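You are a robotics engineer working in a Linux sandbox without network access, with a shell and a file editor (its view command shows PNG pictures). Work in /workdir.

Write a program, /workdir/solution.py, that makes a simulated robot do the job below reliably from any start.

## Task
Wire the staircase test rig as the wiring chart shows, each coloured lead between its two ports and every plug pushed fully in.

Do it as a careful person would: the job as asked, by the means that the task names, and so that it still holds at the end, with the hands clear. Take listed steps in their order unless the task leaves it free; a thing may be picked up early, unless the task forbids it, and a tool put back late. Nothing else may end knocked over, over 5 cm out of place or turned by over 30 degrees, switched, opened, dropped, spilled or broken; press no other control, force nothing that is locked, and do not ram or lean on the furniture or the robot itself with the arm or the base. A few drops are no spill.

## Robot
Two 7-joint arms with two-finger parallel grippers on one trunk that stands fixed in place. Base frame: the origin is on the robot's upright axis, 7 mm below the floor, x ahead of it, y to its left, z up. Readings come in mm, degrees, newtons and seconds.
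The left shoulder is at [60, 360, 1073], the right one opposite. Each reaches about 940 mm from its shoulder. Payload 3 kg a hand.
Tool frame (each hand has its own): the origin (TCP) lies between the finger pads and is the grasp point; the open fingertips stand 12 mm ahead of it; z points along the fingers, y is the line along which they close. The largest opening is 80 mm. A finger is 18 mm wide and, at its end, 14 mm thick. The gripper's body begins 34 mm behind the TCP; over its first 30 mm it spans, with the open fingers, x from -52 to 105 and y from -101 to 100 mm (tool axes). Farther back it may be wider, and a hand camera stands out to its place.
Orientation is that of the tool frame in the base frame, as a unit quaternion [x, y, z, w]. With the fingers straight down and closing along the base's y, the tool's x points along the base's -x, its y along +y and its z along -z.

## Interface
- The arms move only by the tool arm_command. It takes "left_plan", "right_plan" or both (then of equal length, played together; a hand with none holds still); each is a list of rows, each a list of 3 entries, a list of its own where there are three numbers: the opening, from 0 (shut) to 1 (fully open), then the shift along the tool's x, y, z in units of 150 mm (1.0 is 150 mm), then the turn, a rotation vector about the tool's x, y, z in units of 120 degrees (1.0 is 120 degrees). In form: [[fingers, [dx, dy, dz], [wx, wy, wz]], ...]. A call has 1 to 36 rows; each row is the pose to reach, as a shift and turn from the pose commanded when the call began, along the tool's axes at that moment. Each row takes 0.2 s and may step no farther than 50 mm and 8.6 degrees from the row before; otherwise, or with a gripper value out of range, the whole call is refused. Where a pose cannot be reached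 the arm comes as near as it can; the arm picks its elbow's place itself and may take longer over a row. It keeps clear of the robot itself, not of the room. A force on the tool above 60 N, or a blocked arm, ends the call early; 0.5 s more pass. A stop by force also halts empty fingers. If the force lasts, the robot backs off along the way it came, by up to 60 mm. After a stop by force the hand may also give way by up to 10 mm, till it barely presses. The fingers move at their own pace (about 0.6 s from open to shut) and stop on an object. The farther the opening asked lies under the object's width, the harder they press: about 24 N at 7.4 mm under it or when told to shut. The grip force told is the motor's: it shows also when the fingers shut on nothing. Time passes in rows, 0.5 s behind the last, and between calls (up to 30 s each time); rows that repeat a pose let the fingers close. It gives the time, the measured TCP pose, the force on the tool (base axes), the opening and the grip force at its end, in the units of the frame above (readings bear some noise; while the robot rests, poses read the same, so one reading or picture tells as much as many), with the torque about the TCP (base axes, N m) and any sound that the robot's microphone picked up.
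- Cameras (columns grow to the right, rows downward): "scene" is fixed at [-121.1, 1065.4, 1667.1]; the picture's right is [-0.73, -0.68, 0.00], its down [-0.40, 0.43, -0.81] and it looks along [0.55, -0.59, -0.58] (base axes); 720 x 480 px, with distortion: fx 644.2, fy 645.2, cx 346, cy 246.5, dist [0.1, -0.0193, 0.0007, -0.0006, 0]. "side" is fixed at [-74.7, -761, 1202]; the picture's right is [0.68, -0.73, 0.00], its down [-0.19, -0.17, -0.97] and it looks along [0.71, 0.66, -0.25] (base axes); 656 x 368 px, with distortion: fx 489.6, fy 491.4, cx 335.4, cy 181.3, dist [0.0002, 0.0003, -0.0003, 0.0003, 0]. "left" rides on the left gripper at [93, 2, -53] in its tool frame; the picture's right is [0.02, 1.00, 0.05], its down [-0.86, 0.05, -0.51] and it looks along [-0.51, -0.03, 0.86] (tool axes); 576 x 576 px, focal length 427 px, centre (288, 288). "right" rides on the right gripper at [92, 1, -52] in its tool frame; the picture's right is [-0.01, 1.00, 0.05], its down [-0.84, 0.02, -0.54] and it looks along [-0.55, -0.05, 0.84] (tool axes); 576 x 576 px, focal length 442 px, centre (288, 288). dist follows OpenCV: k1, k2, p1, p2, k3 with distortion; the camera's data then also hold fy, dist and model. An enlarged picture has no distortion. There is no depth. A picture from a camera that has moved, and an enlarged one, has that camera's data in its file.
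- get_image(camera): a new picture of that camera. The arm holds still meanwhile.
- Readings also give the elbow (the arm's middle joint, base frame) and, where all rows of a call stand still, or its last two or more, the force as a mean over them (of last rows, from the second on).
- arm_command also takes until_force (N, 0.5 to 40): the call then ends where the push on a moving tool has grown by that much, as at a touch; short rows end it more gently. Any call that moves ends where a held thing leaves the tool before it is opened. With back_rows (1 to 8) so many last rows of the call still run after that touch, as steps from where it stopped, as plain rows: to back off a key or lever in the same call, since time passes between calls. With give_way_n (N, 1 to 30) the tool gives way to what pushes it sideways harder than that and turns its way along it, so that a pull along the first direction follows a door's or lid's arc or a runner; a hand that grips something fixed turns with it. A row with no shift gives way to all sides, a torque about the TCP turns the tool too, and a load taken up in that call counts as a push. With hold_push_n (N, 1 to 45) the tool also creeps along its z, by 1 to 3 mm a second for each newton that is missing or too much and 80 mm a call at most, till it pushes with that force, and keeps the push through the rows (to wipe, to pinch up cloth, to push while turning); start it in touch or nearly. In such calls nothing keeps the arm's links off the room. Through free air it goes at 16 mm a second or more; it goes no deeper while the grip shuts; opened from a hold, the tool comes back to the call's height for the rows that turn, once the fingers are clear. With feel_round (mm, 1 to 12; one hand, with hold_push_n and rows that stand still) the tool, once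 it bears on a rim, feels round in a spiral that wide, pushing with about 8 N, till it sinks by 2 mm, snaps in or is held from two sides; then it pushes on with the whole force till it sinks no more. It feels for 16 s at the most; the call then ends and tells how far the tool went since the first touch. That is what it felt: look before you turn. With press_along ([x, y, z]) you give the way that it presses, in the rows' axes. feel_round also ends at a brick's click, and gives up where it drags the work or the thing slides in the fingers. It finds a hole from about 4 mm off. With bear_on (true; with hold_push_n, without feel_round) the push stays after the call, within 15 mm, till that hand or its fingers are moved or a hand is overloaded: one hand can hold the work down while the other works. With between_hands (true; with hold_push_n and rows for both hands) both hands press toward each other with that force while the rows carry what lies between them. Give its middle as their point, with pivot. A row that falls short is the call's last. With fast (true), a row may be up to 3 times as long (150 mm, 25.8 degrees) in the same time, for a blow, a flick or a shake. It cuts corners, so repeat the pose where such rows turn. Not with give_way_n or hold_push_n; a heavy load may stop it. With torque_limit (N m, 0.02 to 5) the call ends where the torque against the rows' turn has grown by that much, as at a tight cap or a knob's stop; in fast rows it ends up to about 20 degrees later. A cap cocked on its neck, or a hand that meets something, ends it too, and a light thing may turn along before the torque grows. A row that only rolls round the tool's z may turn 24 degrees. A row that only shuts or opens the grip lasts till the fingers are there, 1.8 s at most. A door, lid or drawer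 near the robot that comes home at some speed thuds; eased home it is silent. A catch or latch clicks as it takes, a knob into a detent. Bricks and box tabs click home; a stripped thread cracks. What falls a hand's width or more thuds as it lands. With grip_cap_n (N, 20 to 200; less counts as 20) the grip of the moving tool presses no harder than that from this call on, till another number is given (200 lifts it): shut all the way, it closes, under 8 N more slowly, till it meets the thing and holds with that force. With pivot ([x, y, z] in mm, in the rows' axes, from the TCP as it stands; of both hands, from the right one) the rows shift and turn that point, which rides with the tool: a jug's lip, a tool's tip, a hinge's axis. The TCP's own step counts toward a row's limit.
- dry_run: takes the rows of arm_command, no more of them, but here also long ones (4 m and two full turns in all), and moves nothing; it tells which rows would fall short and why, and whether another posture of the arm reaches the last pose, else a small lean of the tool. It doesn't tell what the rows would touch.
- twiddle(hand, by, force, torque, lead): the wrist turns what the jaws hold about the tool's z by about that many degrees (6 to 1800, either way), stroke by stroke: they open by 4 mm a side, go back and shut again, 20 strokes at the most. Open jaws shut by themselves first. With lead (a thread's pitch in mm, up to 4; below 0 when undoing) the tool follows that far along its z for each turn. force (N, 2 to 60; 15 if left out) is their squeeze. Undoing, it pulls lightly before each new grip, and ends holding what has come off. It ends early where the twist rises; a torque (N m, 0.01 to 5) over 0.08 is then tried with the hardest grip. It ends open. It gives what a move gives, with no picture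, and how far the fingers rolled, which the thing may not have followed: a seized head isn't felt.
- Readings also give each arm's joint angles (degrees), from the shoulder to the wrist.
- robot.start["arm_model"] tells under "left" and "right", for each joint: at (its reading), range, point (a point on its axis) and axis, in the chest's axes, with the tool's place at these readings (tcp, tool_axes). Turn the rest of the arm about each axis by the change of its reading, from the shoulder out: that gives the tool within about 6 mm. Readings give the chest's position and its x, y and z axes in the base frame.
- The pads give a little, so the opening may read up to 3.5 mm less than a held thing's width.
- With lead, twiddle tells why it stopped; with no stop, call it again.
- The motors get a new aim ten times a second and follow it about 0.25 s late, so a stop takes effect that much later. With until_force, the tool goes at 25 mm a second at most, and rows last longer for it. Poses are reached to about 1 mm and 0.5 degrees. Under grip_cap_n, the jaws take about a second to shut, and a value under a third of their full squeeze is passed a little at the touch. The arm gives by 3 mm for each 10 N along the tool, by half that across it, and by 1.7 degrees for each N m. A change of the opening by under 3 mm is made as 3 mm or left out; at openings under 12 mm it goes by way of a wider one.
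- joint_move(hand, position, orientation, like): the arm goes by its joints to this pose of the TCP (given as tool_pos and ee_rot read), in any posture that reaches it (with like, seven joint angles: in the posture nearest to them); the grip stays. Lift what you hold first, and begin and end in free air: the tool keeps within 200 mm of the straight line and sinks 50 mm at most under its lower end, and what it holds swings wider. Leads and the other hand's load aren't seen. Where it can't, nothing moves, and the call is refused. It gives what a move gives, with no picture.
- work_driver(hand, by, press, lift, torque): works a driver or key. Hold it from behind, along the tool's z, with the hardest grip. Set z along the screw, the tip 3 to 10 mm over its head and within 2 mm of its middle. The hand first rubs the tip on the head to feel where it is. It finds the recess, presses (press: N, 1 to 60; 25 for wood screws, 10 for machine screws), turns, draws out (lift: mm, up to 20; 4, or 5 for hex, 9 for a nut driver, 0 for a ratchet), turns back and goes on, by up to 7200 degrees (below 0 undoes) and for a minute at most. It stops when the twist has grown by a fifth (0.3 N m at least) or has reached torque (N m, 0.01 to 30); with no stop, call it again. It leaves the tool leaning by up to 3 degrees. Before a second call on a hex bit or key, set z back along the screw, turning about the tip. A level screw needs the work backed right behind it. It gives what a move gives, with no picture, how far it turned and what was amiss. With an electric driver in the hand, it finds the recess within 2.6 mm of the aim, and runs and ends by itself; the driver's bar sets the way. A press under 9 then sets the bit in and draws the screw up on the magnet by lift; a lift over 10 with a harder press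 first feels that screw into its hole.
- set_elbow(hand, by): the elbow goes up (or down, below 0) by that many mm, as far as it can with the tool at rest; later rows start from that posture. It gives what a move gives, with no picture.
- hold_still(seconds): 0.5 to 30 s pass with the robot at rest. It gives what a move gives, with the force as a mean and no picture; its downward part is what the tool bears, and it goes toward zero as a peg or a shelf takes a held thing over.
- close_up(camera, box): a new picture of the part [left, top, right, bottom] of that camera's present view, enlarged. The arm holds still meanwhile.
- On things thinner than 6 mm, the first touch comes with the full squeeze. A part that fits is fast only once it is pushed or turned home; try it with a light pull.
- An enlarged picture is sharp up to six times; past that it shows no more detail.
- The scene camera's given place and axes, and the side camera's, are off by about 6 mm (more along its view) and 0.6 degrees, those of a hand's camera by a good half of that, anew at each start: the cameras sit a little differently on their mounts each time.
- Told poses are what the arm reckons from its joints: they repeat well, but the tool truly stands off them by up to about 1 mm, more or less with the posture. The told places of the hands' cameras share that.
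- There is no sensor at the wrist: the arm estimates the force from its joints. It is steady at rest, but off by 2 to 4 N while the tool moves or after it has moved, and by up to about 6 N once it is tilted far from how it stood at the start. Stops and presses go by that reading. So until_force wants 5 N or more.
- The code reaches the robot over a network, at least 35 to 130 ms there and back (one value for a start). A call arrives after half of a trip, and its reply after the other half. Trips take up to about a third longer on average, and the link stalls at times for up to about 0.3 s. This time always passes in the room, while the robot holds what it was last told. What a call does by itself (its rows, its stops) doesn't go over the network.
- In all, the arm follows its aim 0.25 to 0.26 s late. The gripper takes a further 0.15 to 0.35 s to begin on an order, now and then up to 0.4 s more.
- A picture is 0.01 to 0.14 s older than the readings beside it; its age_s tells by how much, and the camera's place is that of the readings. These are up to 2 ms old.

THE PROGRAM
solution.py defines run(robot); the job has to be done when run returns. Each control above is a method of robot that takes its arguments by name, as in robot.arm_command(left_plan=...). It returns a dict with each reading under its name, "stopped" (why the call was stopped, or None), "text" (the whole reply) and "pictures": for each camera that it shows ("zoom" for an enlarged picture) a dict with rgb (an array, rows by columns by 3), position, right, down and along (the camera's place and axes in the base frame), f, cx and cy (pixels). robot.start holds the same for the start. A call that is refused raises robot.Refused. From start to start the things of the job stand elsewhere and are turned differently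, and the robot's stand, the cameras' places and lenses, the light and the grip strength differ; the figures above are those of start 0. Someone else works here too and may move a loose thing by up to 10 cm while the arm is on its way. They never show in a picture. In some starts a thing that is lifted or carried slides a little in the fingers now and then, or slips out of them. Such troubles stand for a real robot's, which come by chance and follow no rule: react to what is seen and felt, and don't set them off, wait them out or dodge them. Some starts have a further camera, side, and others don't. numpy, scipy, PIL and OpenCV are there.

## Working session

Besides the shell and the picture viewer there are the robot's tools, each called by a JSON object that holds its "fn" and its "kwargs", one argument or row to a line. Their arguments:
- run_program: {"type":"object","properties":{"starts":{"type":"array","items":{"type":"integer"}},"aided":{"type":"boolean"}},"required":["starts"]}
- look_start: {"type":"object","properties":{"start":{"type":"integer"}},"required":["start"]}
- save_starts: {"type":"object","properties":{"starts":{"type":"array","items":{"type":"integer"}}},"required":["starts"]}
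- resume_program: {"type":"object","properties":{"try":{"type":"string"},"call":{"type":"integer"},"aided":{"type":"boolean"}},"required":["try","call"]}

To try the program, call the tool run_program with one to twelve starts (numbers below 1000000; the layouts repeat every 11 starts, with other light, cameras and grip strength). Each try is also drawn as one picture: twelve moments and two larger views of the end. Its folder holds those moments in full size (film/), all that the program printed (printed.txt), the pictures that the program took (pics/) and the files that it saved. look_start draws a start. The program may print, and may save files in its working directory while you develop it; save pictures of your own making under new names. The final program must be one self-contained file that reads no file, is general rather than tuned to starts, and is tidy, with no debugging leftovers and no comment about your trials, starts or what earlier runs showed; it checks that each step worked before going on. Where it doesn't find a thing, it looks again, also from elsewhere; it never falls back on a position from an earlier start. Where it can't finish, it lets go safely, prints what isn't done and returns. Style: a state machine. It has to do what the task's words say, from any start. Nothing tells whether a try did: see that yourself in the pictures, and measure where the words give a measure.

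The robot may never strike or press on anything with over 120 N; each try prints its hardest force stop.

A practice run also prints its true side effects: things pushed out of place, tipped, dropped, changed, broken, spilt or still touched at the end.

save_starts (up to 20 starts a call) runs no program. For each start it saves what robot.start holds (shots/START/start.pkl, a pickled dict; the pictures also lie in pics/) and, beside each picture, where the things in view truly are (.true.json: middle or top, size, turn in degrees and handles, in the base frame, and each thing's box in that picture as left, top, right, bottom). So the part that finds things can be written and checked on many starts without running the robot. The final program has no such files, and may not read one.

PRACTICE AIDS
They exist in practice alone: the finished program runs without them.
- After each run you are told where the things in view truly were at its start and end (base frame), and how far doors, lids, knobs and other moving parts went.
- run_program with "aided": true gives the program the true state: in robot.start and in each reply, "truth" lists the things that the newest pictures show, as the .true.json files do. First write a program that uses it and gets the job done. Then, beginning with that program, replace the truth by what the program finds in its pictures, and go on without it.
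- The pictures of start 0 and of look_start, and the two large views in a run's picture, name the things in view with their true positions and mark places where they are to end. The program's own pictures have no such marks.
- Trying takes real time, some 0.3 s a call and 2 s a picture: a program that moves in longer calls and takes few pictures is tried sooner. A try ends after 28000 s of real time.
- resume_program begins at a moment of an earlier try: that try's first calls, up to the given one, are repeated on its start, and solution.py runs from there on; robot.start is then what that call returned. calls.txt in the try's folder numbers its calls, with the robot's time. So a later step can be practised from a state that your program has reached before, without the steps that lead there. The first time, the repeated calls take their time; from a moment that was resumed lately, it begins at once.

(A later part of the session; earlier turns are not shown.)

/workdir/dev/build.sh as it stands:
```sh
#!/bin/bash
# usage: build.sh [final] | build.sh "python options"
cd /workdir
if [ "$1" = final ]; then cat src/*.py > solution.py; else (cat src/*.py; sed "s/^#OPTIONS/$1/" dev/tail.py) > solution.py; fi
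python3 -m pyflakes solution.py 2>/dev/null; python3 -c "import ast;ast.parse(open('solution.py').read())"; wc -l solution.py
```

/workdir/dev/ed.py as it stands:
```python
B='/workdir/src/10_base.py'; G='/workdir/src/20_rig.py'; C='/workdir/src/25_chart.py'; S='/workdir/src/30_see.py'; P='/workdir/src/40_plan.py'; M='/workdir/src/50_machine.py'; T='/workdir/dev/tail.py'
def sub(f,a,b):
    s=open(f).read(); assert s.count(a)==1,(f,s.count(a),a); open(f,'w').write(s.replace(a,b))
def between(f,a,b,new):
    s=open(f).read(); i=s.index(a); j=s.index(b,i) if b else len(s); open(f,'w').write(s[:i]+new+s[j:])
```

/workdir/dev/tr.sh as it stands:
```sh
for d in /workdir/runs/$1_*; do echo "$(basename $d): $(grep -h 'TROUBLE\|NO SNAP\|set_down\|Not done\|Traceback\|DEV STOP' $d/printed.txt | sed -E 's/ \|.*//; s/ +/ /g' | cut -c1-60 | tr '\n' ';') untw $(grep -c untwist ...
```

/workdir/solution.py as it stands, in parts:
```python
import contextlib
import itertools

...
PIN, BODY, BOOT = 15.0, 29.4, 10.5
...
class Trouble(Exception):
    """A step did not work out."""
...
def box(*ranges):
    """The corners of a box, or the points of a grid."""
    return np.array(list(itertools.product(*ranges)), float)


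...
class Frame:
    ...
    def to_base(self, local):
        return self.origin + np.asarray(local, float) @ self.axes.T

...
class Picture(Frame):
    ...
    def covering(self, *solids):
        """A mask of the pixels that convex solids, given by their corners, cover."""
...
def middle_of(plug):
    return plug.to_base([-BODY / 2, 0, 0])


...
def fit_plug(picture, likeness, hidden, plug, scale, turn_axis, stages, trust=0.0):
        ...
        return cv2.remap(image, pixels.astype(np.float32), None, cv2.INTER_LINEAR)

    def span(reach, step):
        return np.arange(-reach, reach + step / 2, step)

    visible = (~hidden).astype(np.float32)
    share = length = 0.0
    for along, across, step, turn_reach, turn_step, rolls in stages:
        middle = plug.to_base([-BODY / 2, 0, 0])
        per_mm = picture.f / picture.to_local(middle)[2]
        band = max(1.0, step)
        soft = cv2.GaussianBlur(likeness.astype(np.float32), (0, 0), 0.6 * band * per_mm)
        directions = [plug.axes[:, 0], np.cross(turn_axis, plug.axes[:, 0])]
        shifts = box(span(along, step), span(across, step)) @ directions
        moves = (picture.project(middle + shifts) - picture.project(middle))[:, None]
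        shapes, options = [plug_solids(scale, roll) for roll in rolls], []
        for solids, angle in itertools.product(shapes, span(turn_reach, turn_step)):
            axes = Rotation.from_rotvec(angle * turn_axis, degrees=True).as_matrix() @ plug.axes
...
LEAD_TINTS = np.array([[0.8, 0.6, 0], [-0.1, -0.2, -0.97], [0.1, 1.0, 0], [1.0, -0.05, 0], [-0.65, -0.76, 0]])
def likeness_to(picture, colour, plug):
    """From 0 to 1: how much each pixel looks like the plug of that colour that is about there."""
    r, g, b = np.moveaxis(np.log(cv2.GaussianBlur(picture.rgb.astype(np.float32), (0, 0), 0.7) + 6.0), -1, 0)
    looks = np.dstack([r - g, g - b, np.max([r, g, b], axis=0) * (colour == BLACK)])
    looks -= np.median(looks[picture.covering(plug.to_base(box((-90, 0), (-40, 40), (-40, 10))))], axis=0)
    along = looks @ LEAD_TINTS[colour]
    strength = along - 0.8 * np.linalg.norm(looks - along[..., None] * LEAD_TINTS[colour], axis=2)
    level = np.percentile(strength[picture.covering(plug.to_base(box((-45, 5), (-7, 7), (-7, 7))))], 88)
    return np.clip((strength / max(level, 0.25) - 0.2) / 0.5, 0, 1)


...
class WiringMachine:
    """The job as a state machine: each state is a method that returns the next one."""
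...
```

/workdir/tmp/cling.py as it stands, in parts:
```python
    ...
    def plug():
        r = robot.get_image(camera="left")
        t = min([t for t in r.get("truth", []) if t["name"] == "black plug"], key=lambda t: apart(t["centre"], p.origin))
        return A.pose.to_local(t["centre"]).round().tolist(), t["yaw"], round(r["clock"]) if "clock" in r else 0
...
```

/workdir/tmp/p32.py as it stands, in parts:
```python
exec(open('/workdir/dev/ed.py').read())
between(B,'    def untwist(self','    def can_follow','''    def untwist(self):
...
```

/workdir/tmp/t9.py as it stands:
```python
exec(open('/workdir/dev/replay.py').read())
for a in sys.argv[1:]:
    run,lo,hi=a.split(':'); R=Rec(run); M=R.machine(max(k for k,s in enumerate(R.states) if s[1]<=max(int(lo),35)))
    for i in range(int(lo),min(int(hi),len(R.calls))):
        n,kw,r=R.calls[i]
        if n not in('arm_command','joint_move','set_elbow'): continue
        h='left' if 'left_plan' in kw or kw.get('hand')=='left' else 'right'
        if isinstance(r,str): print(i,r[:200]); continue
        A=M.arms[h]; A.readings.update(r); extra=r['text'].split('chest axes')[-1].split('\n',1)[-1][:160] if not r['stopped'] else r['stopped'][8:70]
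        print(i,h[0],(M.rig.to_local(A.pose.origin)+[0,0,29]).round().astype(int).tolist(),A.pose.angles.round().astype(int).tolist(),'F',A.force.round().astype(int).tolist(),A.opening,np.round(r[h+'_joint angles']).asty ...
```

{"fn": "run_program", "kwargs": {
  "starts": [102,103,104,105,106,107,108,109,110,111,112,113]
}}

```text
start 102: the program ran to its end; ended at 974 s after 456 calls; force stops 0; side effects: none; picture: runs/037_start102/film.png
truly, at the start (base frame, mm): brown test lead middle [706.0, 162.0, 742.0]; brown plug middle [791.0, 233.0, 746.0], turned -61.0 degrees; brown plug middle [812.0, 195.0, 746.0], turned -62.0 degrees; black test lead middle [627.0, 449.0, 742.0]; black plug middle [731.0, 408.0, 746.0], turned -123.0 degrees; black plug middle [707.0, 372.0, 746.0], turned -123.0 degrees; yellow test lead middle [793.0, 256.0, 742.0]; yellow plug middle [882.0, 292.0, 746.0], turned -57.0 degrees; yellow plug middle [906.0, 255.0, 746.0], turned -57.0 degrees; red test lead middle [660.0, -390.0, 742.0]; red plug middle [759.0, -340.0, 746.0], turned -75.0 degrees; red plug middle [770.0, -383.0, 746.0], turned -75.0 degrees; blue test lead middle [782.0, -401.0, 742.0]; blue plug middle [893.0, -391.0, 746.0], turned -124.0 degrees; blue plug middle [869.0, -428.0, 746.0], turned -124.0 degrees; right test rig rocker middle [763.0, -142.0, 817.0], turned to -6.0 degrees (shut -6.0, open 6.0)
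truly, at the end (base frame, mm): brown test lead middle [603.0, 25.0, 755.0]; brown plug middle [705.0, -15.0, 768.0], turned -90.0 degrees; brown plug middle [705.0, 36.0, 768.0], turned -90.0 degrees; black test lead middle [626.0, 6.0, 758.0]; black plug middle [705.0, -103.0, 768.0], turned -91.0 degrees; black plug middle [705.0, 111.0, 768.0], turned -90.0 degrees; yellow test lead middle [624.0, -32.0, 771.0]; yellow plug middle [705.0, -141.0, 768.0], turned -90.0 degrees; yellow plug middle [705.0, 74.0, 768.0], turned -90.0 degrees; red test lead middle [605.0, -221.0, 754.0]; red plug middle [704.0, -230.0, 768.0], turned -90.0 degrees; red plug middle [704.0, -179.0, 768.0], turned -90.0 degrees; blue test lead middle [629.0, -157.0, 766.0]; blue plug middle [704.0, -268.0, 768.0], turned -91.0 degrees; blue plug middle [705.0, -53.0, 768.0], turned -90.0 degrees
truly, parts that move: right test rig rocker turns from -6 (shut) to 6 (open) degrees: -6 at the start, -6 to -6 on the way, -6 at the end; left test rig rocker turns from -6 (shut) to 6 (open) degrees: -6 at the start, -6 to -6 on the way, -6 at the end

start 103: the program ran to its end; ended at 1177 s after 523 calls; force stops 0; side effects: none; picture: runs/037_start103/film.png
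truly, at the start (base frame, mm): brown test lead middle [744.0, 121.0, 739.0]; brown plug middle [851.0, 153.0, 743.0], turned -85.0 degrees; brown plug middle [855.0, 109.0, 743.0], turned -85.0 degrees; black test lead middle [656.0, 345.0, 739.0]; black plug middle [766.0, 366.0, 743.0], turned -90.0 degrees; black plug middle [765.0, 322.0, 743.0], turned -90.0 degrees; yellow test lead middle [738.0, 241.0, 739.0]; yellow plug middle [849.0, 248.0, 743.0], turned -98.0 degrees; yellow plug middle [843.0, 204.0, 743.0], turned -98.0 degrees; red test lead middle [800.0, -494.0, 742.0]; red plug middle [902.0, -449.0, 743.0], turned -82.0 degrees; red plug middle [909.0, -493.0, 743.0], turned -82.0 degrees; blue test lead middle [652.0, -474.0, 739.0]; blue plug middle [762.0, -459.0, 743.0], turned -94.0 degrees; blue plug middle [759.0, -503.0, 743.0], turned -94.0 degrees; right test rig rocker middle [756.0, -218.0, 815.0], turned to -6.0 degrees (shut -6.0, open 6.0)
truly, at the end (base frame, mm): brown test lead middle [607.0, -49.0, 755.0]; brown plug middle [708.0, -85.0, 765.0], turned -95.0 degrees; brown plug middle [713.0, -34.0, 765.0], turned -95.0 degrees; black test lead middle [638.0, -59.0, 754.0]; black plug middle [700.0, -175.0, 765.0], turned -96.0 degrees; black plug middle [720.0, 42.0, 765.0], turned -95.0 degrees; yellow test lead middle [623.0, -94.0, 756.0]; yellow plug middle [697.0, -213.0, 765.0], turned -96.0 degrees; yellow plug middle [716.0, 4.0, 765.0], turned -95.0 degrees; red test lead middle [590.0, -272.0, 752.0]; red plug middle [689.0, -303.0, 765.0], turned -95.0 degrees; red plug middle [693.0, -251.0, 765.0], turned -95.0 degrees; blue test lead middle [611.0, -226.0, 759.0]; blue plug middle [685.0, -341.0, 765.0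], turned -95.0 degrees; blue plug middle [705.0, -123.0, 765.0], turned -95.0 degrees
truly, parts that move: right test rig rocker turns from -6 (shut) to 6 (open) degrees: -6 at the start, -6 to -6 on the way, -6 at the end; left test rig rocker turns from -6 (shut) to 6 (open) degrees: -6 at the start, -6 to -6 on the way, -6 at the end

start 104: the program ran to its end; ended at 1069 s after 495 calls; force stops 0; side effects: none; picture: runs/037_start104/film.png
truly, at the start (base frame, mm): brown test lead middle [742.0, 97.0, 738.0]; brown plug middle [854.0, 102.0, 742.0], turned -99.0 degrees; brown plug middle [848.0, 59.0, 742.0], turned -99.0 degrees; black test lead middle [741.0, 213.0, 738.0]; black plug middle [849.0, 259.0, 742.0], turned -74.0 degrees; black plug middle [840.0, 236.0, 742.0], turned -64.0 degrees; yellow test lead middle [799.0, 157.0, 738.0]; yellow plug middle [910.0, 169.0, 742.0], turned -92.0 degrees; yellow plug middle [905.0, 124.0, 742.0], turned -100.0 degrees; red test lead middle [780.0, -454.0, 739.0]; red plug middle [890.0, -451.0, 742.0], turned -130.0 degrees; red plug middle [862.0, -485.0, 742.0], turned -130.0 degrees; blue test lead middle [548.0, -678.0, 738.0]; blue plug middle [644.0, -621.0, 742.0], turned -71.0 degrees; blue plug middle [658.0, -662.0, 742.0], turned -71.0 degrees; right test rig rocker middle [728.0, -283.0, 815.0], turned to -6.0 degrees (shut -6.0, open 6.0)
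truly, at the end (base frame, mm): brown test lead middle [588.0, -106.0, 749.0]; brown plug middle [687.0, -145.0, 764.0], turned -99.0 degrees; brown plug middle [695.0, -94.0, 764.0], turned -98.0 degrees; black test lead middle [617.0, -125.0, 748.0]; black plug middle [706.0, -17.0, 764.0], turned -98.0 degrees; black plug middle [674.0, -235.0, 764.0], turned -98.0 degrees; yellow test lead middle [601.0, -150.0, 761.0]; yellow plug middle [668.0, -274.0, 764.0], turned -99.0 degrees; yellow plug middle [700.0, -55.0, 764.0], turned -98.0 degrees; red test lead middle [560.0, -319.0, 751.0]; red plug middle [655.0, -364.0, 764.0], turned -99.0 degrees; red plug middle [663.0, -312.0, 764.0], turned -99.0 degrees; blue test lead middle [584.0, -282.0, 758.0]; blue plug middle [649.0, -402.0, 764.0], turned -99.0 degrees; blue plug middle [681.0, -184.0, 764.0], turned -98.0 degrees; right test rig rocker middle [728.0, -283.0, 815.0], turned to -6.0 degrees (shut -6.0, open 6.0)
truly, parts that move: right test rig rocker turns from -6 (shut) to 6 (open) degrees: -6 at the start, -6 to -6 on the way, -6 at the end; left test rig rocker turns from -6 (shut) to 6 (open) degrees: -6 at the start, -6 to -6 on the way, -6 at the end

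start 105: the program ran to its end; ended at 966 s after 446 calls; force stops 0; side effects: none; picture: runs/037_start105/film.png
truly, at the start (base frame, mm): brown test lead middle [647.0, 180.0, 734.0]; brown plug middle [729.0, 255.0, 737.0], turned -59.0 degrees; brown plug middle [752.0, 217.0, 737.0], turned -59.0 degrees; black test lead middle [624.0, 446.0, 734.0]; black plug middle [734.0, 456.0, 737.0], turned -96.0 degrees; black plug middle [729.0, 412.0, 737.0], turned -96.0 degrees; yellow test lead middle [762.0, 284.0, 734.0]; yellow plug middle [856.0, 320.0, 737.0], turned -64.0 degrees; yellow plug middle [875.0, 280.0, 737.0], turned -64.0 degrees; red test lead middle [663.0, -282.0, 734.0]; red plug middle [762.0, -331.0, 737.0], turned -128.0 degrees; red plug middle [735.0, -365.0, 737.0], turned -128.0 degrees; blue test lead middle [779.0, -437.0, 734.0]; blue plug middle [888.0, -460.0, 737.0], turned -113.0 degrees; blue plug middle [870.0, -500.0, 737.0], turned -113.0 degrees; left test rig rocker middle [774.0, 79.0, 807.0], turned to -6.0 degrees (shut -6.0, open 6.0)
truly, at the end (base frame, mm): brown test lead middle [615.0, 31.0, 743.0]; brown plug middle [716.0, -8.0, 759.0], turned -90.0 degrees; brown plug middle [716.0, 42.0, 759.0], turned -90.0 degrees; black test lead middle [640.0, 9.0, 750.0]; black plug middle [716.0, -95.0, 759.0], turned -90.0 degrees; black plug middle [716.0, 116.0, 759.0], turned -89.0 degrees; yellow test lead middle [629.0, -23.0, 753.0]; yellow plug middle [716.0, -132.0, 758.0], turned -90.0 degrees; yellow plug middle [716.0, 79.0, 759.0], turned -90.0 degrees; red test lead middle [615.0, -183.0, 743.0]; red plug middle [716.0, -220.0, 759.0], turned -90.0 degrees; red plug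 middle [716.0, -170.0, 759.0], turned -89.0 degrees; blue test lead middle [628.0, -153.0, 758.0]; blue plug middle [716.0, -257.0, 759.0], turned -90.0 degrees; blue plug middle [716.0, -45.0, 759.0], turned -90.0 degrees
truly, parts that move: left test rig rocker turns from -6 (shut) to 6 (open) degrees: -6 at the start, -6 to -6 on the way, -6 at the end; right test rig rocker turns from -6 (shut) to 6 (open) degrees: -6 at the start, -6 to -6 on the way, -6 at the end

start 106: the program ran to its end; ended at 971 s after 451 calls; force stops 0; side effects: none; picture: runs/037_start106/film.png
truly, at the start (base frame, mm): brown test lead middle [642.0, 171.0, 737.0]; brown plug middle [750.0, 200.0, 741.0], turned -86.0 degrees; brown plug middle [753.0, 157.0, 741.0], turned -86.0 degrees; black test lead middle [625.0, 399.0, 737.0]; black plug middle [737.0, 407.0, 741.0], turned -97.0 degrees; black plug middle [732.0, 363.0, 741.0], turned -97.0 degrees; yellow test lead middle [626.0, 248.0, 737.0]; yellow plug middle [733.0, 280.0, 741.0], turned -85.0 degrees; yellow plug middle [737.0, 236.0, 741.0], turned -85.0 degrees; red test lead middle [786.0, -370.0, 737.0]; red plug middle [880.0, -304.0, 741.0], turned -81.0 degrees; red plug middle [887.0, -348.0, 741.0], turned -81.0 degrees; blue test lead middle [682.0, -523.0, 737.0]; blue plug middle [794.0, -531.0, 741.0], turned -105.0 degrees; blue plug middle [782.0, -573.0, 741.0], turned -105.0 degrees; right test rig rocker middle [760.0, -181.0, 815.0], turned to -6.0 degrees (shut -6.0, open 6.0)
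truly, at the end (base frame, mm): brown test lead middle [597.0, -20.0, 752.0]; brown plug middle [701.0, -48.0, 764.0], turned -91.0 degrees; brown plug middle [702.0, 5.0, 764.0], turned -91.0 degrees; black test lead middle [629.0, -27.0, 752.0]; black plug middle [700.0, -141.0, 764.0], turned -91.0 degrees; black plug middle [703.0, 83.0, 764.0], turned -90.0 degrees; yellow test lead middle [617.0, -63.0, 754.0]; yellow plug middle [699.0, -180.0, 764.0], turned -91.0 degrees; yellow plug middle [702.0, 44.0, 764.0], turned -90.0 degrees; red test lead middle [596.0, -247.0, 750.0]; red plug middle [698.0, -272.0, 764.0], turned -91.0 degrees; red plug middle [699.0, -219.0, 764.0], turned -91.0 degrees; blue test lead middle [613.0, -199.0, 756.0]; blue plug middle [697.0, -311.0, 764.0], turned -91.0 degrees; blue plug middle [700.0, -88.0, 764.0], turned -91.0 degrees
truly, parts that move: right test rig rocker turns from -6 (shut) to 6 (open) degrees: -6 at the start, -6 to -6 on the way, -6 at the end; left test rig rocker turns from -6 (shut) to 6 (open) degrees: -6 at the start, -6 to -6 on the way, -6 at the end

start 107: the program ran to its end; ended at 1026 s after 467 calls; force stops 0; side effects: none; picture: runs/037_start107/film.png
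truly, at the start (base frame, mm): brown test lead middle [797.0, 155.0, 736.0]; brown plug middle [904.0, 176.0, 739.0], turned -85.0 degrees; brown plug middle [908.0, 132.0, 739.0], turned -85.0 degrees; black test lead middle [817.0, 218.0, 736.0]; black plug middle [919.0, 262.0, 739.0], turned -78.0 degrees; black plug middle [928.0, 219.0, 739.0], turned -78.0 degrees; yellow test lead middle [703.0, 284.0, 736.0]; yellow plug middle [808.0, 319.0, 739.0], turned -83.0 degrees; yellow plug middle [813.0, 275.0, 739.0], turned -83.0 degrees; red test lead middle [778.0, -448.0, 736.0]; red plug middle [855.0, -370.0, 739.0], turned -57.0 degrees; red plug middle [881.0, -406.0, 739.0], turned -55.0 degrees; blue test lead middle [705.0, -494.0, 747.0]; blue plug middle [806.0, -530.0, 739.0], turned 158.0 degrees; blue plug middle [780.0, -574.0, 739.0], turned -68.0 degrees; left test rig rocker middle [767.0, 43.0, 809.0], turned to -6.0 degrees (shut -6.0, open 6.0)
truly, at the end (base frame, mm): brown test lead middle [612.0, -9.0, 753.0]; brown plug middle [705.0, -41.0, 761.0], turned -92.0 degrees; brown plug middle [708.0, 8.0, 761.0], turned -92.0 degrees; black test lead middle [615.0, -15.0, 766.0]; black plug middle [701.0, -128.0, 761.0], turned -93.0 degrees; black plug middle [711.0, 82.0, 761.0], turned -92.0 degrees; yellow test lead middle [624.0, -55.0, 753.0]; yellow plug middle [700.0, -165.0, 761.0], turned -93.0 degrees; yellow plug middle [709.0, 45.0, 761.0], turned -92.0 degrees; red test lead middle [598.0, -241.0, 748.0]; red plug middle [696.0, -252.0, 761.0], turned -93.0 degrees; red plug middle [698.0, -202.0, 761.0], turned -92.0 degrees; blue test lead middle [624.0, -174.0, 752.0]; blue plug middle [694.0, -288.0, 761.0],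 turned -60.0 degrees; blue plug middle [704.0, -78.0, 761.0], turned -93.0 degrees
truly, parts that move: left test rig rocker turns from -6 (shut) to 6 (open) degrees: -6 at the start, -6 to -6 on the way, -6 at the end; right test rig rocker turns from -6 (shut) to 6 (open) degrees: -6 at the start, -6 to -6 on the way, -6 at the end

start 108: the program ran to its end; ended at 1091 s after 505 calls; force stops 0; side effects: none; picture: runs/037_start108/film.png
truly, at the start (base frame, mm): brown test lead middle [819.0, 203.0, 738.0]; brown plug middle [927.0, 181.0, 741.0], turned -113.0 degrees; brown plug middle [913.0, 139.0, 741.0], turned -113.0 degrees; black test lead middle [810.0, 396.0, 738.0]; black plug middle [921.0, 393.0, 741.0], turned -103.0 degrees; black plug middle [912.0, 350.0, 741.0], turned -103.0 degrees; yellow test lead middle [788.0, 239.0, 739.0]; yellow plug middle [880.0, 297.0, 741.0], turned -74.0 degrees; yellow plug middle [901.0, 253.0, 741.0], turned -71.0 degrees; red test lead middle [686.0, -384.0, 738.0]; red plug middle [797.0, -372.0, 741.0], turned -95.0 degrees; red plug middle [793.0, -415.0, 741.0], turned -95.0 degrees; blue test lead middle [757.0, -567.0, 738.0]; blue plug middle [850.0, -506.0, 741.0], turned -68.0 degrees; blue plug middle [866.0, -547.0, 741.0], turned -68.0 degrees; right test rig rocker middle [807.0, -161.0, 813.0], turned to -6.0 degrees (shut -6.0, open 6.0)
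truly, at the end (base frame, mm): brown test lead middle [642.0, -8.0, 749.0]; brown plug middle [746.0, -35.0, 763.0], turned -89.0 degrees; brown plug middle [745.0, 17.0, 763.0], turned -89.0 degrees; black test lead middle [661.0, -15.0, 762.0]; black plug middle [747.0, -124.0, 763.0], turned -89.0 degrees; black plug middle [744.0, 92.0, 763.0], turned -89.0 degrees; yellow test lead middle [663.0, -53.0, 756.0]; yellow plug middle [748.0, -162.0, 763.0], turned -89.0 degrees; yellow plug middle [745.0, 54.0, 763.0], turned -89.0 degrees; red test lead middle [655.0, -214.0, 756.0]; red plug middle [749.0, -251.0, 763.0], turned -89.0 degrees; red plug middle [748.0, -200.0, 763.0], turned -89.0 degrees; blue test lead middle [658.0, -186.0, 770.0]; blue plug middle [750.0, -289.0, 764.0], turned -90.0 degrees; blue plug middle [746.0, -73.0, 763.0], turned -89.0 degrees
truly, parts that move: right test rig rocker turns from -6 (shut) to 6 (open) degrees: -6 at the start, -6 to -6 on the way, -6 at the end; left test rig rocker turns from -6 (shut) to 6 (open) degrees: -6 at the start, -6 to -6 on the way, -6 at the end

start 109: the program ran to its end; ended at 854 s after 401 calls; force stops 0; side effects: none; picture: runs/037_start109/film.png
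truly, at the start (base frame, mm): brown test lead middle [728.0, 293.0, 739.0]; brown plug middle [839.0, 289.0, 743.0], turned -103.0 degrees; brown plug middle [829.0, 246.0, 743.0], turned -103.0 degrees; black test lead middle [668.0, 507.0, 739.0]; black plug middle [777.0, 531.0, 743.0], turned -89.0 degrees; black plug middle [778.0, 487.0, 743.0], turned -89.0 degrees; yellow test lead middle [594.0, 364.0, 739.0]; yellow plug middle [698.0, 402.0, 743.0], turned -81.0 degrees; yellow plug middle [705.0, 358.0, 743.0], turned -81.0 degrees; red test lead middle [754.0, -283.0, 739.0]; red plug middle [865.0, -283.0, 743.0], turned -102.0 degrees; red plug middle [856.0, -326.0, 743.0], turned -102.0 degrees; blue test lead middle [647.0, -455.0, 739.0]; blue plug middle [746.0, -404.0, 743.0], turned -74.0 degrees; blue plug middle [758.0, -446.0, 743.0], turned -74.0 degrees; right test rig rocker middle [775.0, -72.0, 815.0], turned to -6.0 degrees (shut -6.0, open 6.0)
truly, at the end (base frame, mm): brown test lead middle [598.0, 85.0, 752.0]; brown plug middle [703.0, 51.0, 765.0], turned -85.0 degrees; brown plug middle [698.0, 102.0, 765.0], turned -85.0 degrees; black test lead middle [617.0, 63.0, 758.0]; black plug middle [711.0, -39.0, 765.0], turned -85.0 degrees; black plug middle [691.0, 179.0, 765.0], turned -84.0 degrees; yellow test lead middle [626.0, 25.0, 757.0]; yellow plug middle [715.0, -77.0, 765.0], turned -85.0 degrees; yellow plug middle [694.0, 140.0, 765.0], turned -84.0 degrees; red test lead middle [619.0, -157.0, 752.0]; red plug middle [723.0, -167.0, 765.0], turned -85.0 degrees; red plug middle [719.0, -115.0, 765.0], turned -85.0 degrees; blue test lead middle [637.0, -104.0, 759.0]; blue plug middle [727.0, -205.0, 765.0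], turned -85.0 degrees; blue plug middle [706.0, 13.0, 765.0], turned -85.0 degrees
truly, parts that move: right test rig rocker turns from -6 (shut) to 6 (open) degrees: -6 at the start, -6 to -6 on the way, -6 at the end; left test rig rocker turns from -6 (shut) to 6 (open) degrees: -6 at the start, -6 to -6 on the way, -6 at the end

start 110: the program ran to its end; ended at 890 s after 419 calls; force stops 0; side effects: none; picture: runs/037_start110/film.png
truly, at the start (base frame, mm): brown test lead middle [562.0, 393.0, 750.0]; brown plug middle [673.0, 399.0, 754.0], turned -98.0 degrees; brown plug middle [667.0, 356.0, 754.0], turned -98.0 degrees; black test lead middle [612.0, 614.0, 750.0]; black plug middle [721.0, 587.0, 754.0], turned -115.0 degrees; black plug middle [702.0, 547.0, 754.0], turned -115.0 degrees; yellow test lead middle [770.0, 366.0, 750.0]; yellow plug middle [866.0, 413.0, 754.0], turned -68.0 degrees; yellow plug middle [883.0, 372.0, 754.0], turned -68.0 degrees; red test lead middle [716.0, -240.0, 750.0]; red plug middle [816.0, -192.0, 754.0], turned -76.0 degrees; red plug middle [827.0, -234.0, 754.0], turned -76.0 degrees; blue test lead middle [745.0, -309.0, 750.0]; blue plug middle [856.0, -296.0, 754.0], turned -95.0 degrees; blue plug middle [853.0, -340.0, 754.0], turned -95.0 degrees; right test rig rocker middle [787.0, 34.0, 826.0], turned to -6.0 degrees (shut -6.0, open 6.0)
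truly, at the end (base frame, mm): brown test lead middle [591.0, 163.0, 760.0]; brown plug middle [699.0, 146.0, 776.0], turned -77.0 degrees; brown plug middle [688.0, 197.0, 776.0], turned -77.0 degrees; black test lead middle [622.0, 145.0, 768.0]; black plug middle [720.0, 58.0, 776.0], turned -77.0 degrees; black plug middle [670.0, 272.0, 776.0], turned -76.0 degrees; yellow test lead middle [620.0, 112.0, 769.0]; yellow plug middle [728.0, 20.0, 776.0], turned -77.0 degrees; yellow plug middle [679.0, 234.0, 776.0], turned -77.0 degrees; red test lead middle [645.0, -75.0, 763.0]; red plug middle [748.0, -68.0, 776.0], turned -77.0 degrees; red plug middle [737.0, -18.0, 776.0], turned -77.0 degrees; blue test lead middle [651.0, -19.0, 771.0]; blue plug middle [757.0, -106.0, 776.0], turned -78.0 degrees; blue plug middle [708.0, 108.0, 776.0], turned -77.0 degrees; left test rig rocker middle [738.0, 248.0, 826.0], turned to -6.0 degrees (shut -6.0, open 6.0)
truly, parts that move: right test rig rocker turns from -6 (shut) to 6 (open) degrees: -6 at the start, -6 to -6 on the way, -6 at the end; left test rig rocker turns from -6 (shut) to 6 (open) degrees: -6 at the start, -6 to -6 on the way, -6 at the end

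start 111: the program ran to its end; ended at 1027 s after 475 calls; force stops 0; side effects: none; picture: runs/037_start111/film.png
truly, at the start (base frame, mm): brown test lead middle [769.0, 258.0, 749.0]; brown plug middle [863.0, 199.0, 751.0], turned -132.0 degrees; brown plug middle [846.0, 178.0, 751.0], turned -127.0 degrees; black test lead middle [665.0, 402.0, 747.0]; black plug middle [777.0, 409.0, 751.0], turned -98.0 degrees; black plug middle [771.0, 365.0, 751.0], turned -98.0 degrees; yellow test lead middle [775.0, 277.0, 749.0]; yellow plug middle [883.0, 302.0, 751.0], turned -87.0 degrees; yellow plug middle [883.0, 282.0, 751.0], turned -76.0 degrees; red test lead middle [822.0, -350.0, 747.0]; red plug middle [933.0, -334.0, 751.0], turned -117.0 degrees; red plug middle [913.0, -374.0, 751.0], turned -117.0 degrees; blue test lead middle [819.0, -434.0, 747.0]; blue plug middle [930.0, -433.0, 751.0], turned -101.0 degrees; blue plug middle [922.0, -476.0, 751.0], turned -101.0 degrees; right test rig rocker middle [791.0, -162.0, 823.0], turned to -6.0 degrees (shut -6.0, open 6.0)
truly, at the end (base frame, mm): brown test lead middle [631.0, -1.0, 764.0]; brown plug middle [735.0, -32.0, 773.0], turned -92.0 degrees; brown plug middle [737.0, 20.0, 773.0], turned -92.0 degrees; black test lead middle [660.0, -8.0, 762.0]; black plug middle [732.0, -122.0, 773.0], turned -92.0 degrees; black plug middle [739.0, 96.0, 773.0], turned -91.0 degrees; yellow test lead middle [647.0, -50.0, 758.0]; yellow plug middle [738.0, 58.0, 773.0], turned -91.0 degrees; yellow plug middle [731.0, -160.0, 773.0], turned 58.0 degrees; red test lead middle [627.0, -214.0, 757.0]; red plug middle [728.0, -250.0, 773.0], turned -92.0 degrees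; red plug middle [730.0, -199.0, 773.0], turned -92.0 degrees; blue test lead middle [643.0, -179.0, 771.0]; blue plug middle [727.0, -289.0, 773.0], turned -92.0 degrees; blue plug middle [734.0, -70.0, 773.0], turned -92.0 degrees
truly, parts that move: right test rig rocker turns from -6 (shut) to 6 (open) degrees: -6 at the start, -6 to -6 on the way, -6 at the end; left test rig rocker turns from -6 (shut) to 6 (open) degrees: -6 at the start, -6 to -6 on the way, -6 at the end

start 112: the program ran to its end; ended at 1130 s after 527 calls; force stops 0; side effects: none; picture: runs/037_start112/film.png
truly, at the start (base frame, mm): brown test lead middle [666.0, 187.0, 742.0]; brown plug middle [764.0, 132.0, 746.0], turned -130.0 degrees; brown plug middle [735.0, 99.0, 746.0], turned -130.0 degrees; black test lead middle [707.0, 366.0, 742.0]; black plug middle [815.0, 337.0, 746.0], turned -116.0 degrees; black plug middle [795.0, 298.0, 746.0], turned -116.0 degrees; yellow test lead middle [803.0, 214.0, 742.0]; yellow plug middle [911.0, 185.0, 746.0], turned -117.0 degrees; yellow plug middle [891.0, 145.0, 746.0], turned -117.0 degrees; red test lead middle [777.0, -513.0, 748.0]; red plug middle [875.0, -464.0, 746.0], turned -75.0 degrees; red plug middle [887.0, -507.0, 746.0], turned -75.0 degrees; blue test lead middle [701.0, -462.0, 742.0]; blue plug middle [797.0, -519.0, 746.0], turned -132.0 degrees; blue plug middle [768.0, -552.0, 746.0], turned -132.0 degrees; left test rig rocker middle [778.0, -12.0, 819.0], turned to -6.0 degrees (shut -6.0, open 6.0)
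truly, at the end (base frame, mm): brown test lead middle [616.0, -66.0, 759.0]; brown plug middle [707.0, -94.0, 768.0], turned -97.0 degrees; brown plug middle [713.0, -43.0, 768.0], turned -97.0 degrees; black test lead middle [633.0, -66.0, 760.0]; black plug middle [696.0, -184.0, 768.0], turned -97.0 degrees; black plug middle [723.0, 34.0, 768.0], turned -96.0 degrees; yellow test lead middle [618.0, -98.0, 773.0]; yellow plug middle [692.0, -223.0, 768.0], turned -97.0 degrees; yellow plug middle [718.0, -5.0, 768.0], turned -96.0 degrees; red test lead middle [584.0, -286.0, 756.0]; red plug middle [681.0, -313.0, 768.0], turned -97.0 degrees; red plug middle [687.0, -261.0, 768.0], turned -97.0 degrees; blue test lead middle [608.0, -233.0, 768.0]; blue plug middle [676.0, -351.0, 768.0], turned -97.0 degrees; blue plug middle [703.0, -133.0, 768.0], turned -97.0 degrees; right test rig rocker middle [751.0, -230.0, 819.0], turned to -6.0 degrees (shut -6.0, open 6.0)
truly, parts that move: left test rig rocker turns from -6 (shut) to 6 (open) degrees: -6 at the start, -6 to -6 on the way, -6 at the end; right test rig rocker turns from -6 (shut) to 6 (open) degrees: -6 at the start, -6 to -6 on the way, -6 at the end

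start 113: the program ran to its end; ended at 978 s after 459 calls; force stops 0; side effects: none; picture: runs/037_start113/film.png
truly, at the start (base frame, mm): brown test lead middle [706.0, 162.0, 742.0]; brown plug middle [791.0, 233.0, 746.0], turned -61.0 degrees; brown plug middle [812.0, 195.0, 746.0], turned -62.0 degrees; black test lead middle [627.0, 449.0, 742.0]; black plug middle [731.0, 408.0, 746.0], turned -123.0 degrees; black plug middle [707.0, 372.0, 746.0], turned -123.0 degrees; yellow test lead middle [793.0, 256.0, 742.0]; yellow plug middle [882.0, 292.0, 746.0], turned -57.0 degrees; yellow plug middle [906.0, 255.0, 746.0], turned -57.0 degrees; red test lead middle [660.0, -390.0, 742.0]; red plug middle [759.0, -340.0, 746.0], turned -75.0 degrees; red plug middle [770.0, -383.0, 746.0], turned -75.0 degrees; blue test lead middle [782.0, -401.0, 742.0]; blue plug middle [893.0, -391.0, 746.0], turned -124.0 degrees; blue plug middle [869.0, -428.0, 746.0], turned -124.0 degrees; left test rig rocker middle [764.0, 74.0, 817.0], turned to -6.0 degrees (shut -6.0, open 6.0)
truly, at the end (base frame, mm): brown test lead middle [603.0, 25.0, 754.0]; brown plug middle [705.0, -15.0, 768.0], turned -90.0 degrees; brown plug middle [705.0, 36.0, 768.0], turned -90.0 degrees; black test lead middle [625.0, 5.0, 759.0]; black plug middle [705.0, -103.0, 768.0], turned -91.0 degrees; black plug middle [705.0, 111.0, 768.0], turned -90.0 degrees; yellow test lead middle [625.0, -32.0, 771.0]; yellow plug middle [704.0, -141.0, 768.0], turned -90.0 degrees; yellow plug middle [705.0, 74.0, 768.0], turned -90.0 degrees; red test lead middle [605.0, -221.0, 754.0]; red plug middle [704.0, -230.0, 768.0], turned -90.0 degrees; red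 plug middle [704.0, -179.0, 768.0], turned -90.0 degrees; blue test lead middle [628.0, -157.0, 766.0]; blue plug middle [704.0, -268.0, 768.0], turned -91.0 degrees; blue plug middle [705.0, -53.0, 768.0], turned -90.0 degrees
truly, parts that move: left test rig rocker turns from -6 (shut) to 6 (open) degrees: -6 at the start, -6 to -6 on the way, -6 at the end; right test rig rocker turns from -6 (shut) to 6 (open) degrees: -6 at the start, -6 to -6 on the way, -6 at the end
```

```bash
cd /workdir && bash dev/tr.sh 037; for d in runs/037_*; do echo $d $(grep -c gap $d/printed.txt) $(grep gap $d/printed.txt | awk '{print $3}' | sort -n | sed -n '1p;$p') $(grep -E "All leads|Not done" $d/printed.txt) $(grep -c untwist $d/printed.txt); done; cat tmp/t19.py | head -20; python3 tmp/t19.py $(ls runs | grep ^037)
```

```text
037_start102:  untw 0
037_start103:  TROUBLE touch_down: a finger came down on something; untw 3
037_start104:  untw 13
037_start105:  untw 0
037_start106:  untw 0
037_start107:  TROUBLE grip: the fingers closed to 0.0 mm; untw 0
037_start108:  untw 0
037_start109:  untw 0
037_start110:  untw 1
037_start111:  untw 4
037_start112:  untw 3
037_start113:  untw 0
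runs/037_start102 10 -0.4 0.8 All leads are in. 0
runs/037_start103 10 -1.6 0.6 All leads are in. 3
runs/037_start104 10 -0.2 0.6 All leads are in. 13
runs/037_start105 10 -0.0 0.8 All leads are in. 0
runs/037_start106 10 -0.0 0.8 All leads are in. 0
runs/037_start107 10 -0.4 0.6 All leads are in. 0
runs/037_start108 10 -0.0 0.6 All leads are in. 0
runs/037_start109 10 -0.6 0.8 All leads are in. 0
runs/037_start110 10 -0.6 1.2 All leads are in. 1
runs/037_start111 10 -0.0 1.2 All leads are in. 4
runs/037_start112 10 -0.4 0.4 All leads are in. 3
runs/037_start113 10 -0.2 0.6 All leads are in. 0
exec(open('/workdir/dev/replay.py').read())
for run in sys.argv[1:]:
    R=Rec(run); out=[]
    for k in R.at('drag'):
        seq=[]
        for i in range(R.states[k][1],R.states[k+1][1]):
            n,kw,r=R.calls[i]; h='left' if 'left_plan' in kw else 'right'
            if len(kw[h+'_plan'])==1 and kw[h+'_plan'][0][0]==0 and R.calls[i-1][1][h+'_plan'][0][0]>0: seq.append(r[h+'_opening'])
        out.append(f'{R.states[k][1]}:{seq}')
    print(run,*out,'thuds',[i for i,c in enumerate(R.calls) if 'thud' in str(c[2].get('heard') if isinstance(c[2],dict) else '')])
037_start102 114:[0.0] 195:[0.0] 214:[0.0] 296:[0.0] 377:[0.0] thuds []
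037_start103 116:[0.0] 168:[0.0] 233:[0.0] 288:[0.0] 339:[0.0] 383:[0.0] thuds []
037_start104 53:[0.0] 104:[0.0] 157:[0.0] 241:[0.0] 295:[0.0] 411:[0.0] thuds []
037_start105 123:[0.0] 237:[0.0] 290:[0.0] 369:[0.0] thuds []
037_start106 151:[0.0] 209:[0.0] 259:[0.0] 374:[0.0] thuds []
037_start107 86:[0.0] 160:[0.0] 242:[0.0] 388:[0.0] thuds []
037_start108 53:[0.0] 104:[0.0] 156:[0.0] 239:[0.0] 291:[0.0] 342:[0.0] 424:[0.0] thuds []
037_start109 179:[0.0] 324:[0.0] thuds []
037_start110 117:[0.0] 199:[0.0] 344:[0.0] thuds []
037_start111 84:[0.0] 136:[0.0] 186:[0.0] 238:[0.0] 319:[0.0] 399:[0.0] thuds []
037_start112 85:[0.0] 138:[0.0] 222:[0.0] 270:[0.0] 322:[0.0] 341:[0.0] 449:[0.0] thuds []
037_start113 115:[0.0] 196:[0.0] 217:[0.0] 299:[0.0] 380:[0.0] thuds []
```

View /workdir/runs/037_start111/film.png

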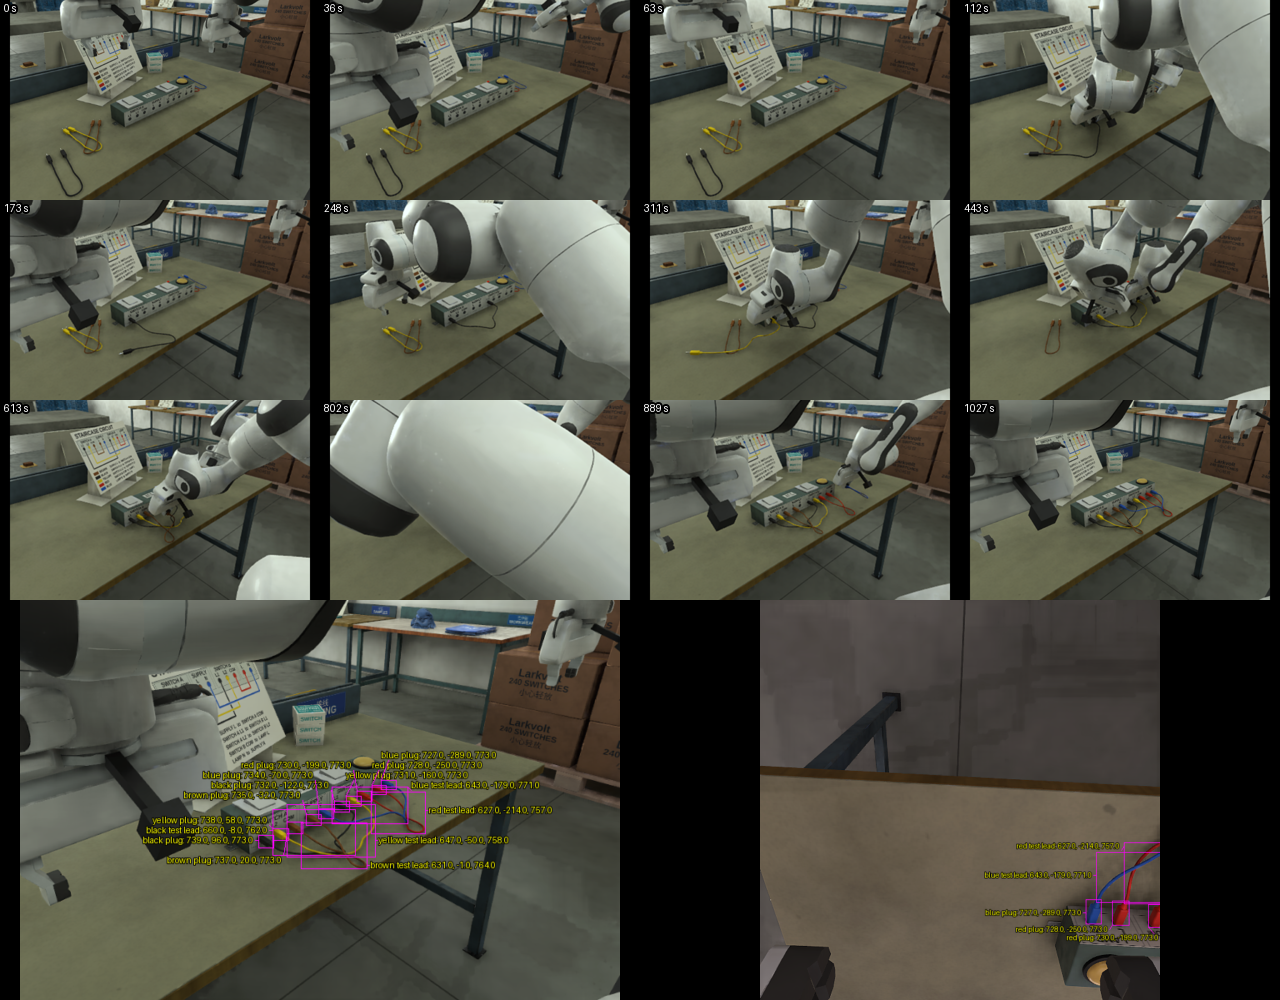

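```bash
cd /workdir && grep -B5 -A7 TROUBLE runs/037_start103/printed.txt; echo; grep -B5 -A7 TROUBLE runs/037_start107/printed.txt; cat dev/pics.py
```

```text
[352 771s] approach blue plug right [ -64. -301.] [ 1. 18.] op 23
[354 774s] survey 
[354 774s] choose 
[354 774s] approach red cord right [ -51. -380.] [-72.  25.] op 21 -> [-135. -540.] -50
[356 780s] touch_down red cord right [ -53. -386.] [-74.   0.] op 26 -> [-165. -540.] -57
  TROUBLE touch_down: a finger came down on something | stopped in row 5 (right hand): the force on the tool changed by as much as was asked; the commanded pose now lies on the row's line, as far along as the tool got
[360 790s] recover 
[365 811s] survey 
[369 816s] choose 
[369 816s] approach blue plug right [ -64. -302.] [ 1. 18.] op 23
[371 819s] survey 
[371 819s] choose 
[371 819s] approach red cord right [ -52. -381.] [100.   0.] op 26 -> [-135. -540.] 122

[126 251s] survey 
[131 260s] choose 
[131 260s] approach brown cord left [ -5. 263.] [-72.  25.] op 18 -> [-225.  510.] -105
[134 268s] touch_down brown cord left [ -5. 266.] [-87.  25.] op 18 -> [-225.  510.] -119
[138 278s] grip 
  TROUBLE grip: the fingers closed to 0.0 mm | None
[140 279s] recover 
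[148 312s] survey 
[152 319s] choose 
[152 319s] approach brown cord left [ -5. 271.] [-96.  25.] op 18 -> [-225.  510.] -127
[154 324s] touch_down brown cord left [ -5. 273.] [-96.  25.] op 18 -> [-225.  510.] -127
[158 333s] grip 
[160 335s] drag 
exec(open('/workdir/dev/replay.py').read())
# usage: pics.py cols width run:lo:hi ...
ims=[];lab=[]
for a in sys.argv[3:]:
    run,lo,hi=a.split(':'); R=Rec(run)
    for i in R.pics(int(lo),int(hi)): ims.append(R.img(i)); lab.append(f'{run} {i}')
tile(ims,int(sys.argv[1]),int(sys.argv[2]),labels=lab)
```

```bash
cd /workdir && python3 dev/pics.py 4 450 037_start103:354:356 037_start103:371:374 037_start107:131:134 037_start107:152:154; python3 tmp/t9.py 037_start107:133:141 037_start107:153:161; python3 tmp/t9r.py 037_start103:355:361
```

```text
134 l [-5, 265, 130] [-87, 25, 0] F [0, 0, 1] 17.2 [6, 38, 8, 98, 30, 41, -97] 
136 l [-5, 266, 24] [-87, 25, 0] F [0, -2, 2] 17.2 [5, 51, 10, 94, 31, 34, -102] 
137 l [-5, 266, 17] [-87, 25, 0] F [1, -1, 2] 17.2 [5, 52, 10, 94, 31, 33, -102] in row 7 (left hand): the force on the tool changed by as much
138 l [-5, 266, 17] [-87, 25, 0] F [1, -1, 2] 17.2 [5, 52, 10, 94, 31, 33, -102] 
139 l [-5, 265, 17] [-87, 25, 0] F [2, -1, 2] 0.0 [5, 51, 10, 94, 31, 33, -102] 
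140 l [-5, 265, 17] [-87, 25, 0] F [1, -1, 2] 15.0 [5, 51, 10, 94, 31, 33, -102] 
154 l [-5, 272, 130] [-96, 25, 0] F [1, 0, 3] 17.2 [-15, 44, 31, 96, 6, 44, -92] 
156 l [-6, 273, 23] [-96, 25, 0] F [1, -1, 3] 17.2 [-12, 56, 28, 92, 3, 36, -94] 
157 l [-5, 273, 17] [-97, 25, 0] F [2, 0, 3] 17.2 [-12, 57, 28, 92, 3, 36, -95] in row 7 (left hand): the force on the tool changed by as much
158 l [-5, 273, 17] [-97, 25, 0] F [2, 0, 3] 17.2 [-12, 57, 28, 92, 3, 36, -95] 
159 l [-5, 273, 17] [-97, 25, 0] F [2, -1, 3] 1.0 [-12, 57, 28, 92, 3, 36, -95] 
160 l [-225, 509, 31] [-127, 25, 0] F [2, -1, 2] 0.8 [-48, 35, 34, 130, -5, 41, -138] Traceback (most recent call last):
  File "/workdir/tmp/t9r.py", line 1, in <module>
    exec(open('/workdir/tmp/t9.py').read().replace("R.machine(max(k for k,s in enumerate(R.states) if s[1]<=max(int(lo),35)))","R.machine(0)"))
    ~~~~^^^^^^^^^^^^^^^^^^^^^^^^^^^^^^^^^^^^^^^^^^^^^^^^^^^^^^^^^^^^^^^^^^^^^^^^^^^^^^^^^^^^^^^^^^^^^^^^^^^^^^^^^^^^^^^^^^^^^^^^^^^^^^^^^^^^^^^
  File "<string>", line 10, in <module>
AttributeError: 'NoneType' object has no attribute 'to_local'
```

View /workdir/tmp/m.png

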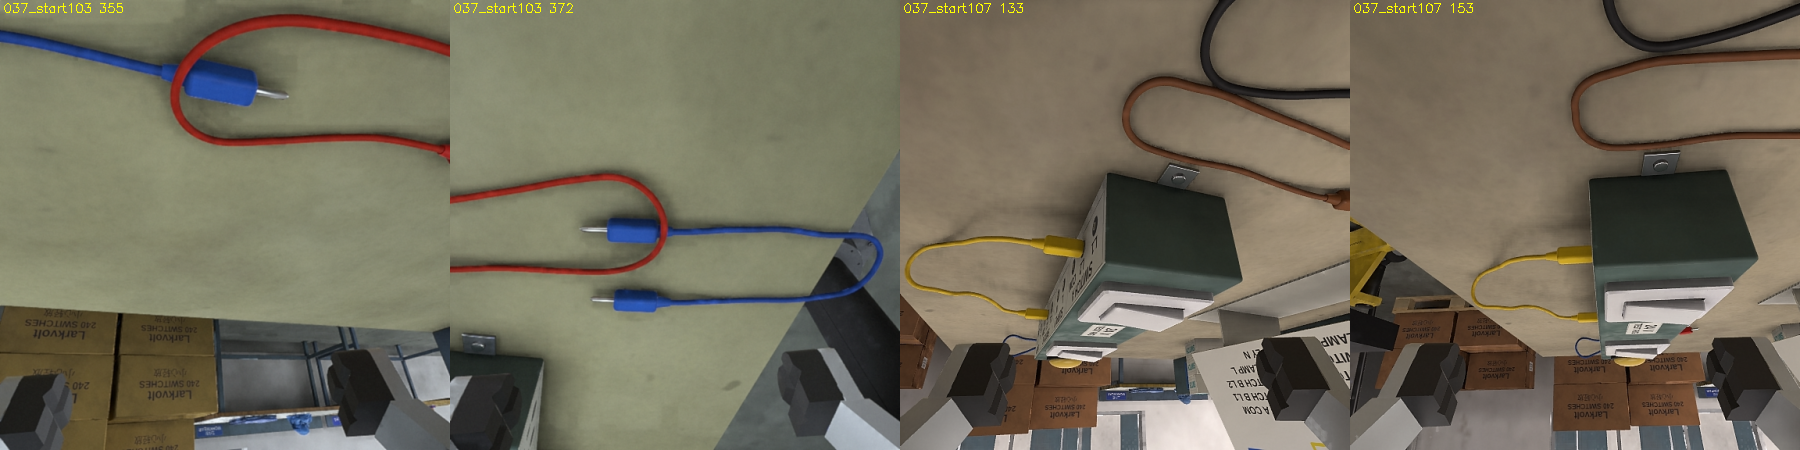

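```bash
cd /workdir && python3 - <<'E'
exec(open('dev/ed.py').read())
sub(B,'import contextlib\n','''"""Wires the staircase test rig as its chart shows.

The hand cameras find the rig, read the chart and map the leads on the bench. Each plug is then taken,
sighted by the other hand, felt into its port and pushed home; a lead that lies badly is first drawn
into the open. The states are the methods of WiringMachine.
"""

import contextlib
''')
between(S,'''    looks -= np.median(looks[picture.covering''','''    return np.clip((strength''','''    on_plug = picture.covering(plug.to_base(box((-45, 5), (-7, 7), (-7, 7))))
    if not on_plug.any():
        raise Trouble("the plug is out of the picture")
    looks -= np.median(looks[picture.covering(plug.to_base(box((-90, 0), (-40, 40), (-40, 10))))], axis=0)
    along = looks @ LEAD_TINTS[colour]
    strength = along - 0.8 * np.linalg.norm(looks - along[..., None] * LEAD_TINTS[colour], axis=2)
    level = np.percentile(strength[on_plug], 88)
''')
sub(S,'''        middle = plug.to_base([-BODY / 2, 0, 0])
        per_mm''','''        middle = middle_of(plug)
        per_mm''')
E
python3 dev/lint.py; dev/build.sh final; rm -rf tmp/src_038; cp -r src tmp/src_038; grep -nE "open\(|pickle|DEV|truth|print\(|start [0-9]|trial" solution.py; tail -5 solution.py; grep -nE '^\s*#|"""' solution.py | cut -c1-150 | head -170 | grep -iE "run|try|start|earlier|seen"
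```

```text
unused []
undefined ['trouble']
long []
1665 solution.py
1152:                print(f"{state.__name__}: {trouble}")
1661:        print(f"Not done. Leads not fully plugged in: {', '.join(undone)}." if undone else "All leads are in.")
        print(f"Not done. Leads not fully plugged in: {', '.join(undone)}." if undone else "All leads are in.")


def run(robot):
    WiringMachine(robot).run()
68:    """The distance seen from above."""
283:        """The camera's geometry with the tool at that pose."""
342:        """How far points lie outside the rig's outline, seen from above; below 0 inside."""
703:        """The bench's front edge runs along the rig; it is where the rows of cells cease to be mostly free."""
1440:        """Goes above the grip, and plans anew by what shows from there. It won't be sent elsewhere twice running."""
```

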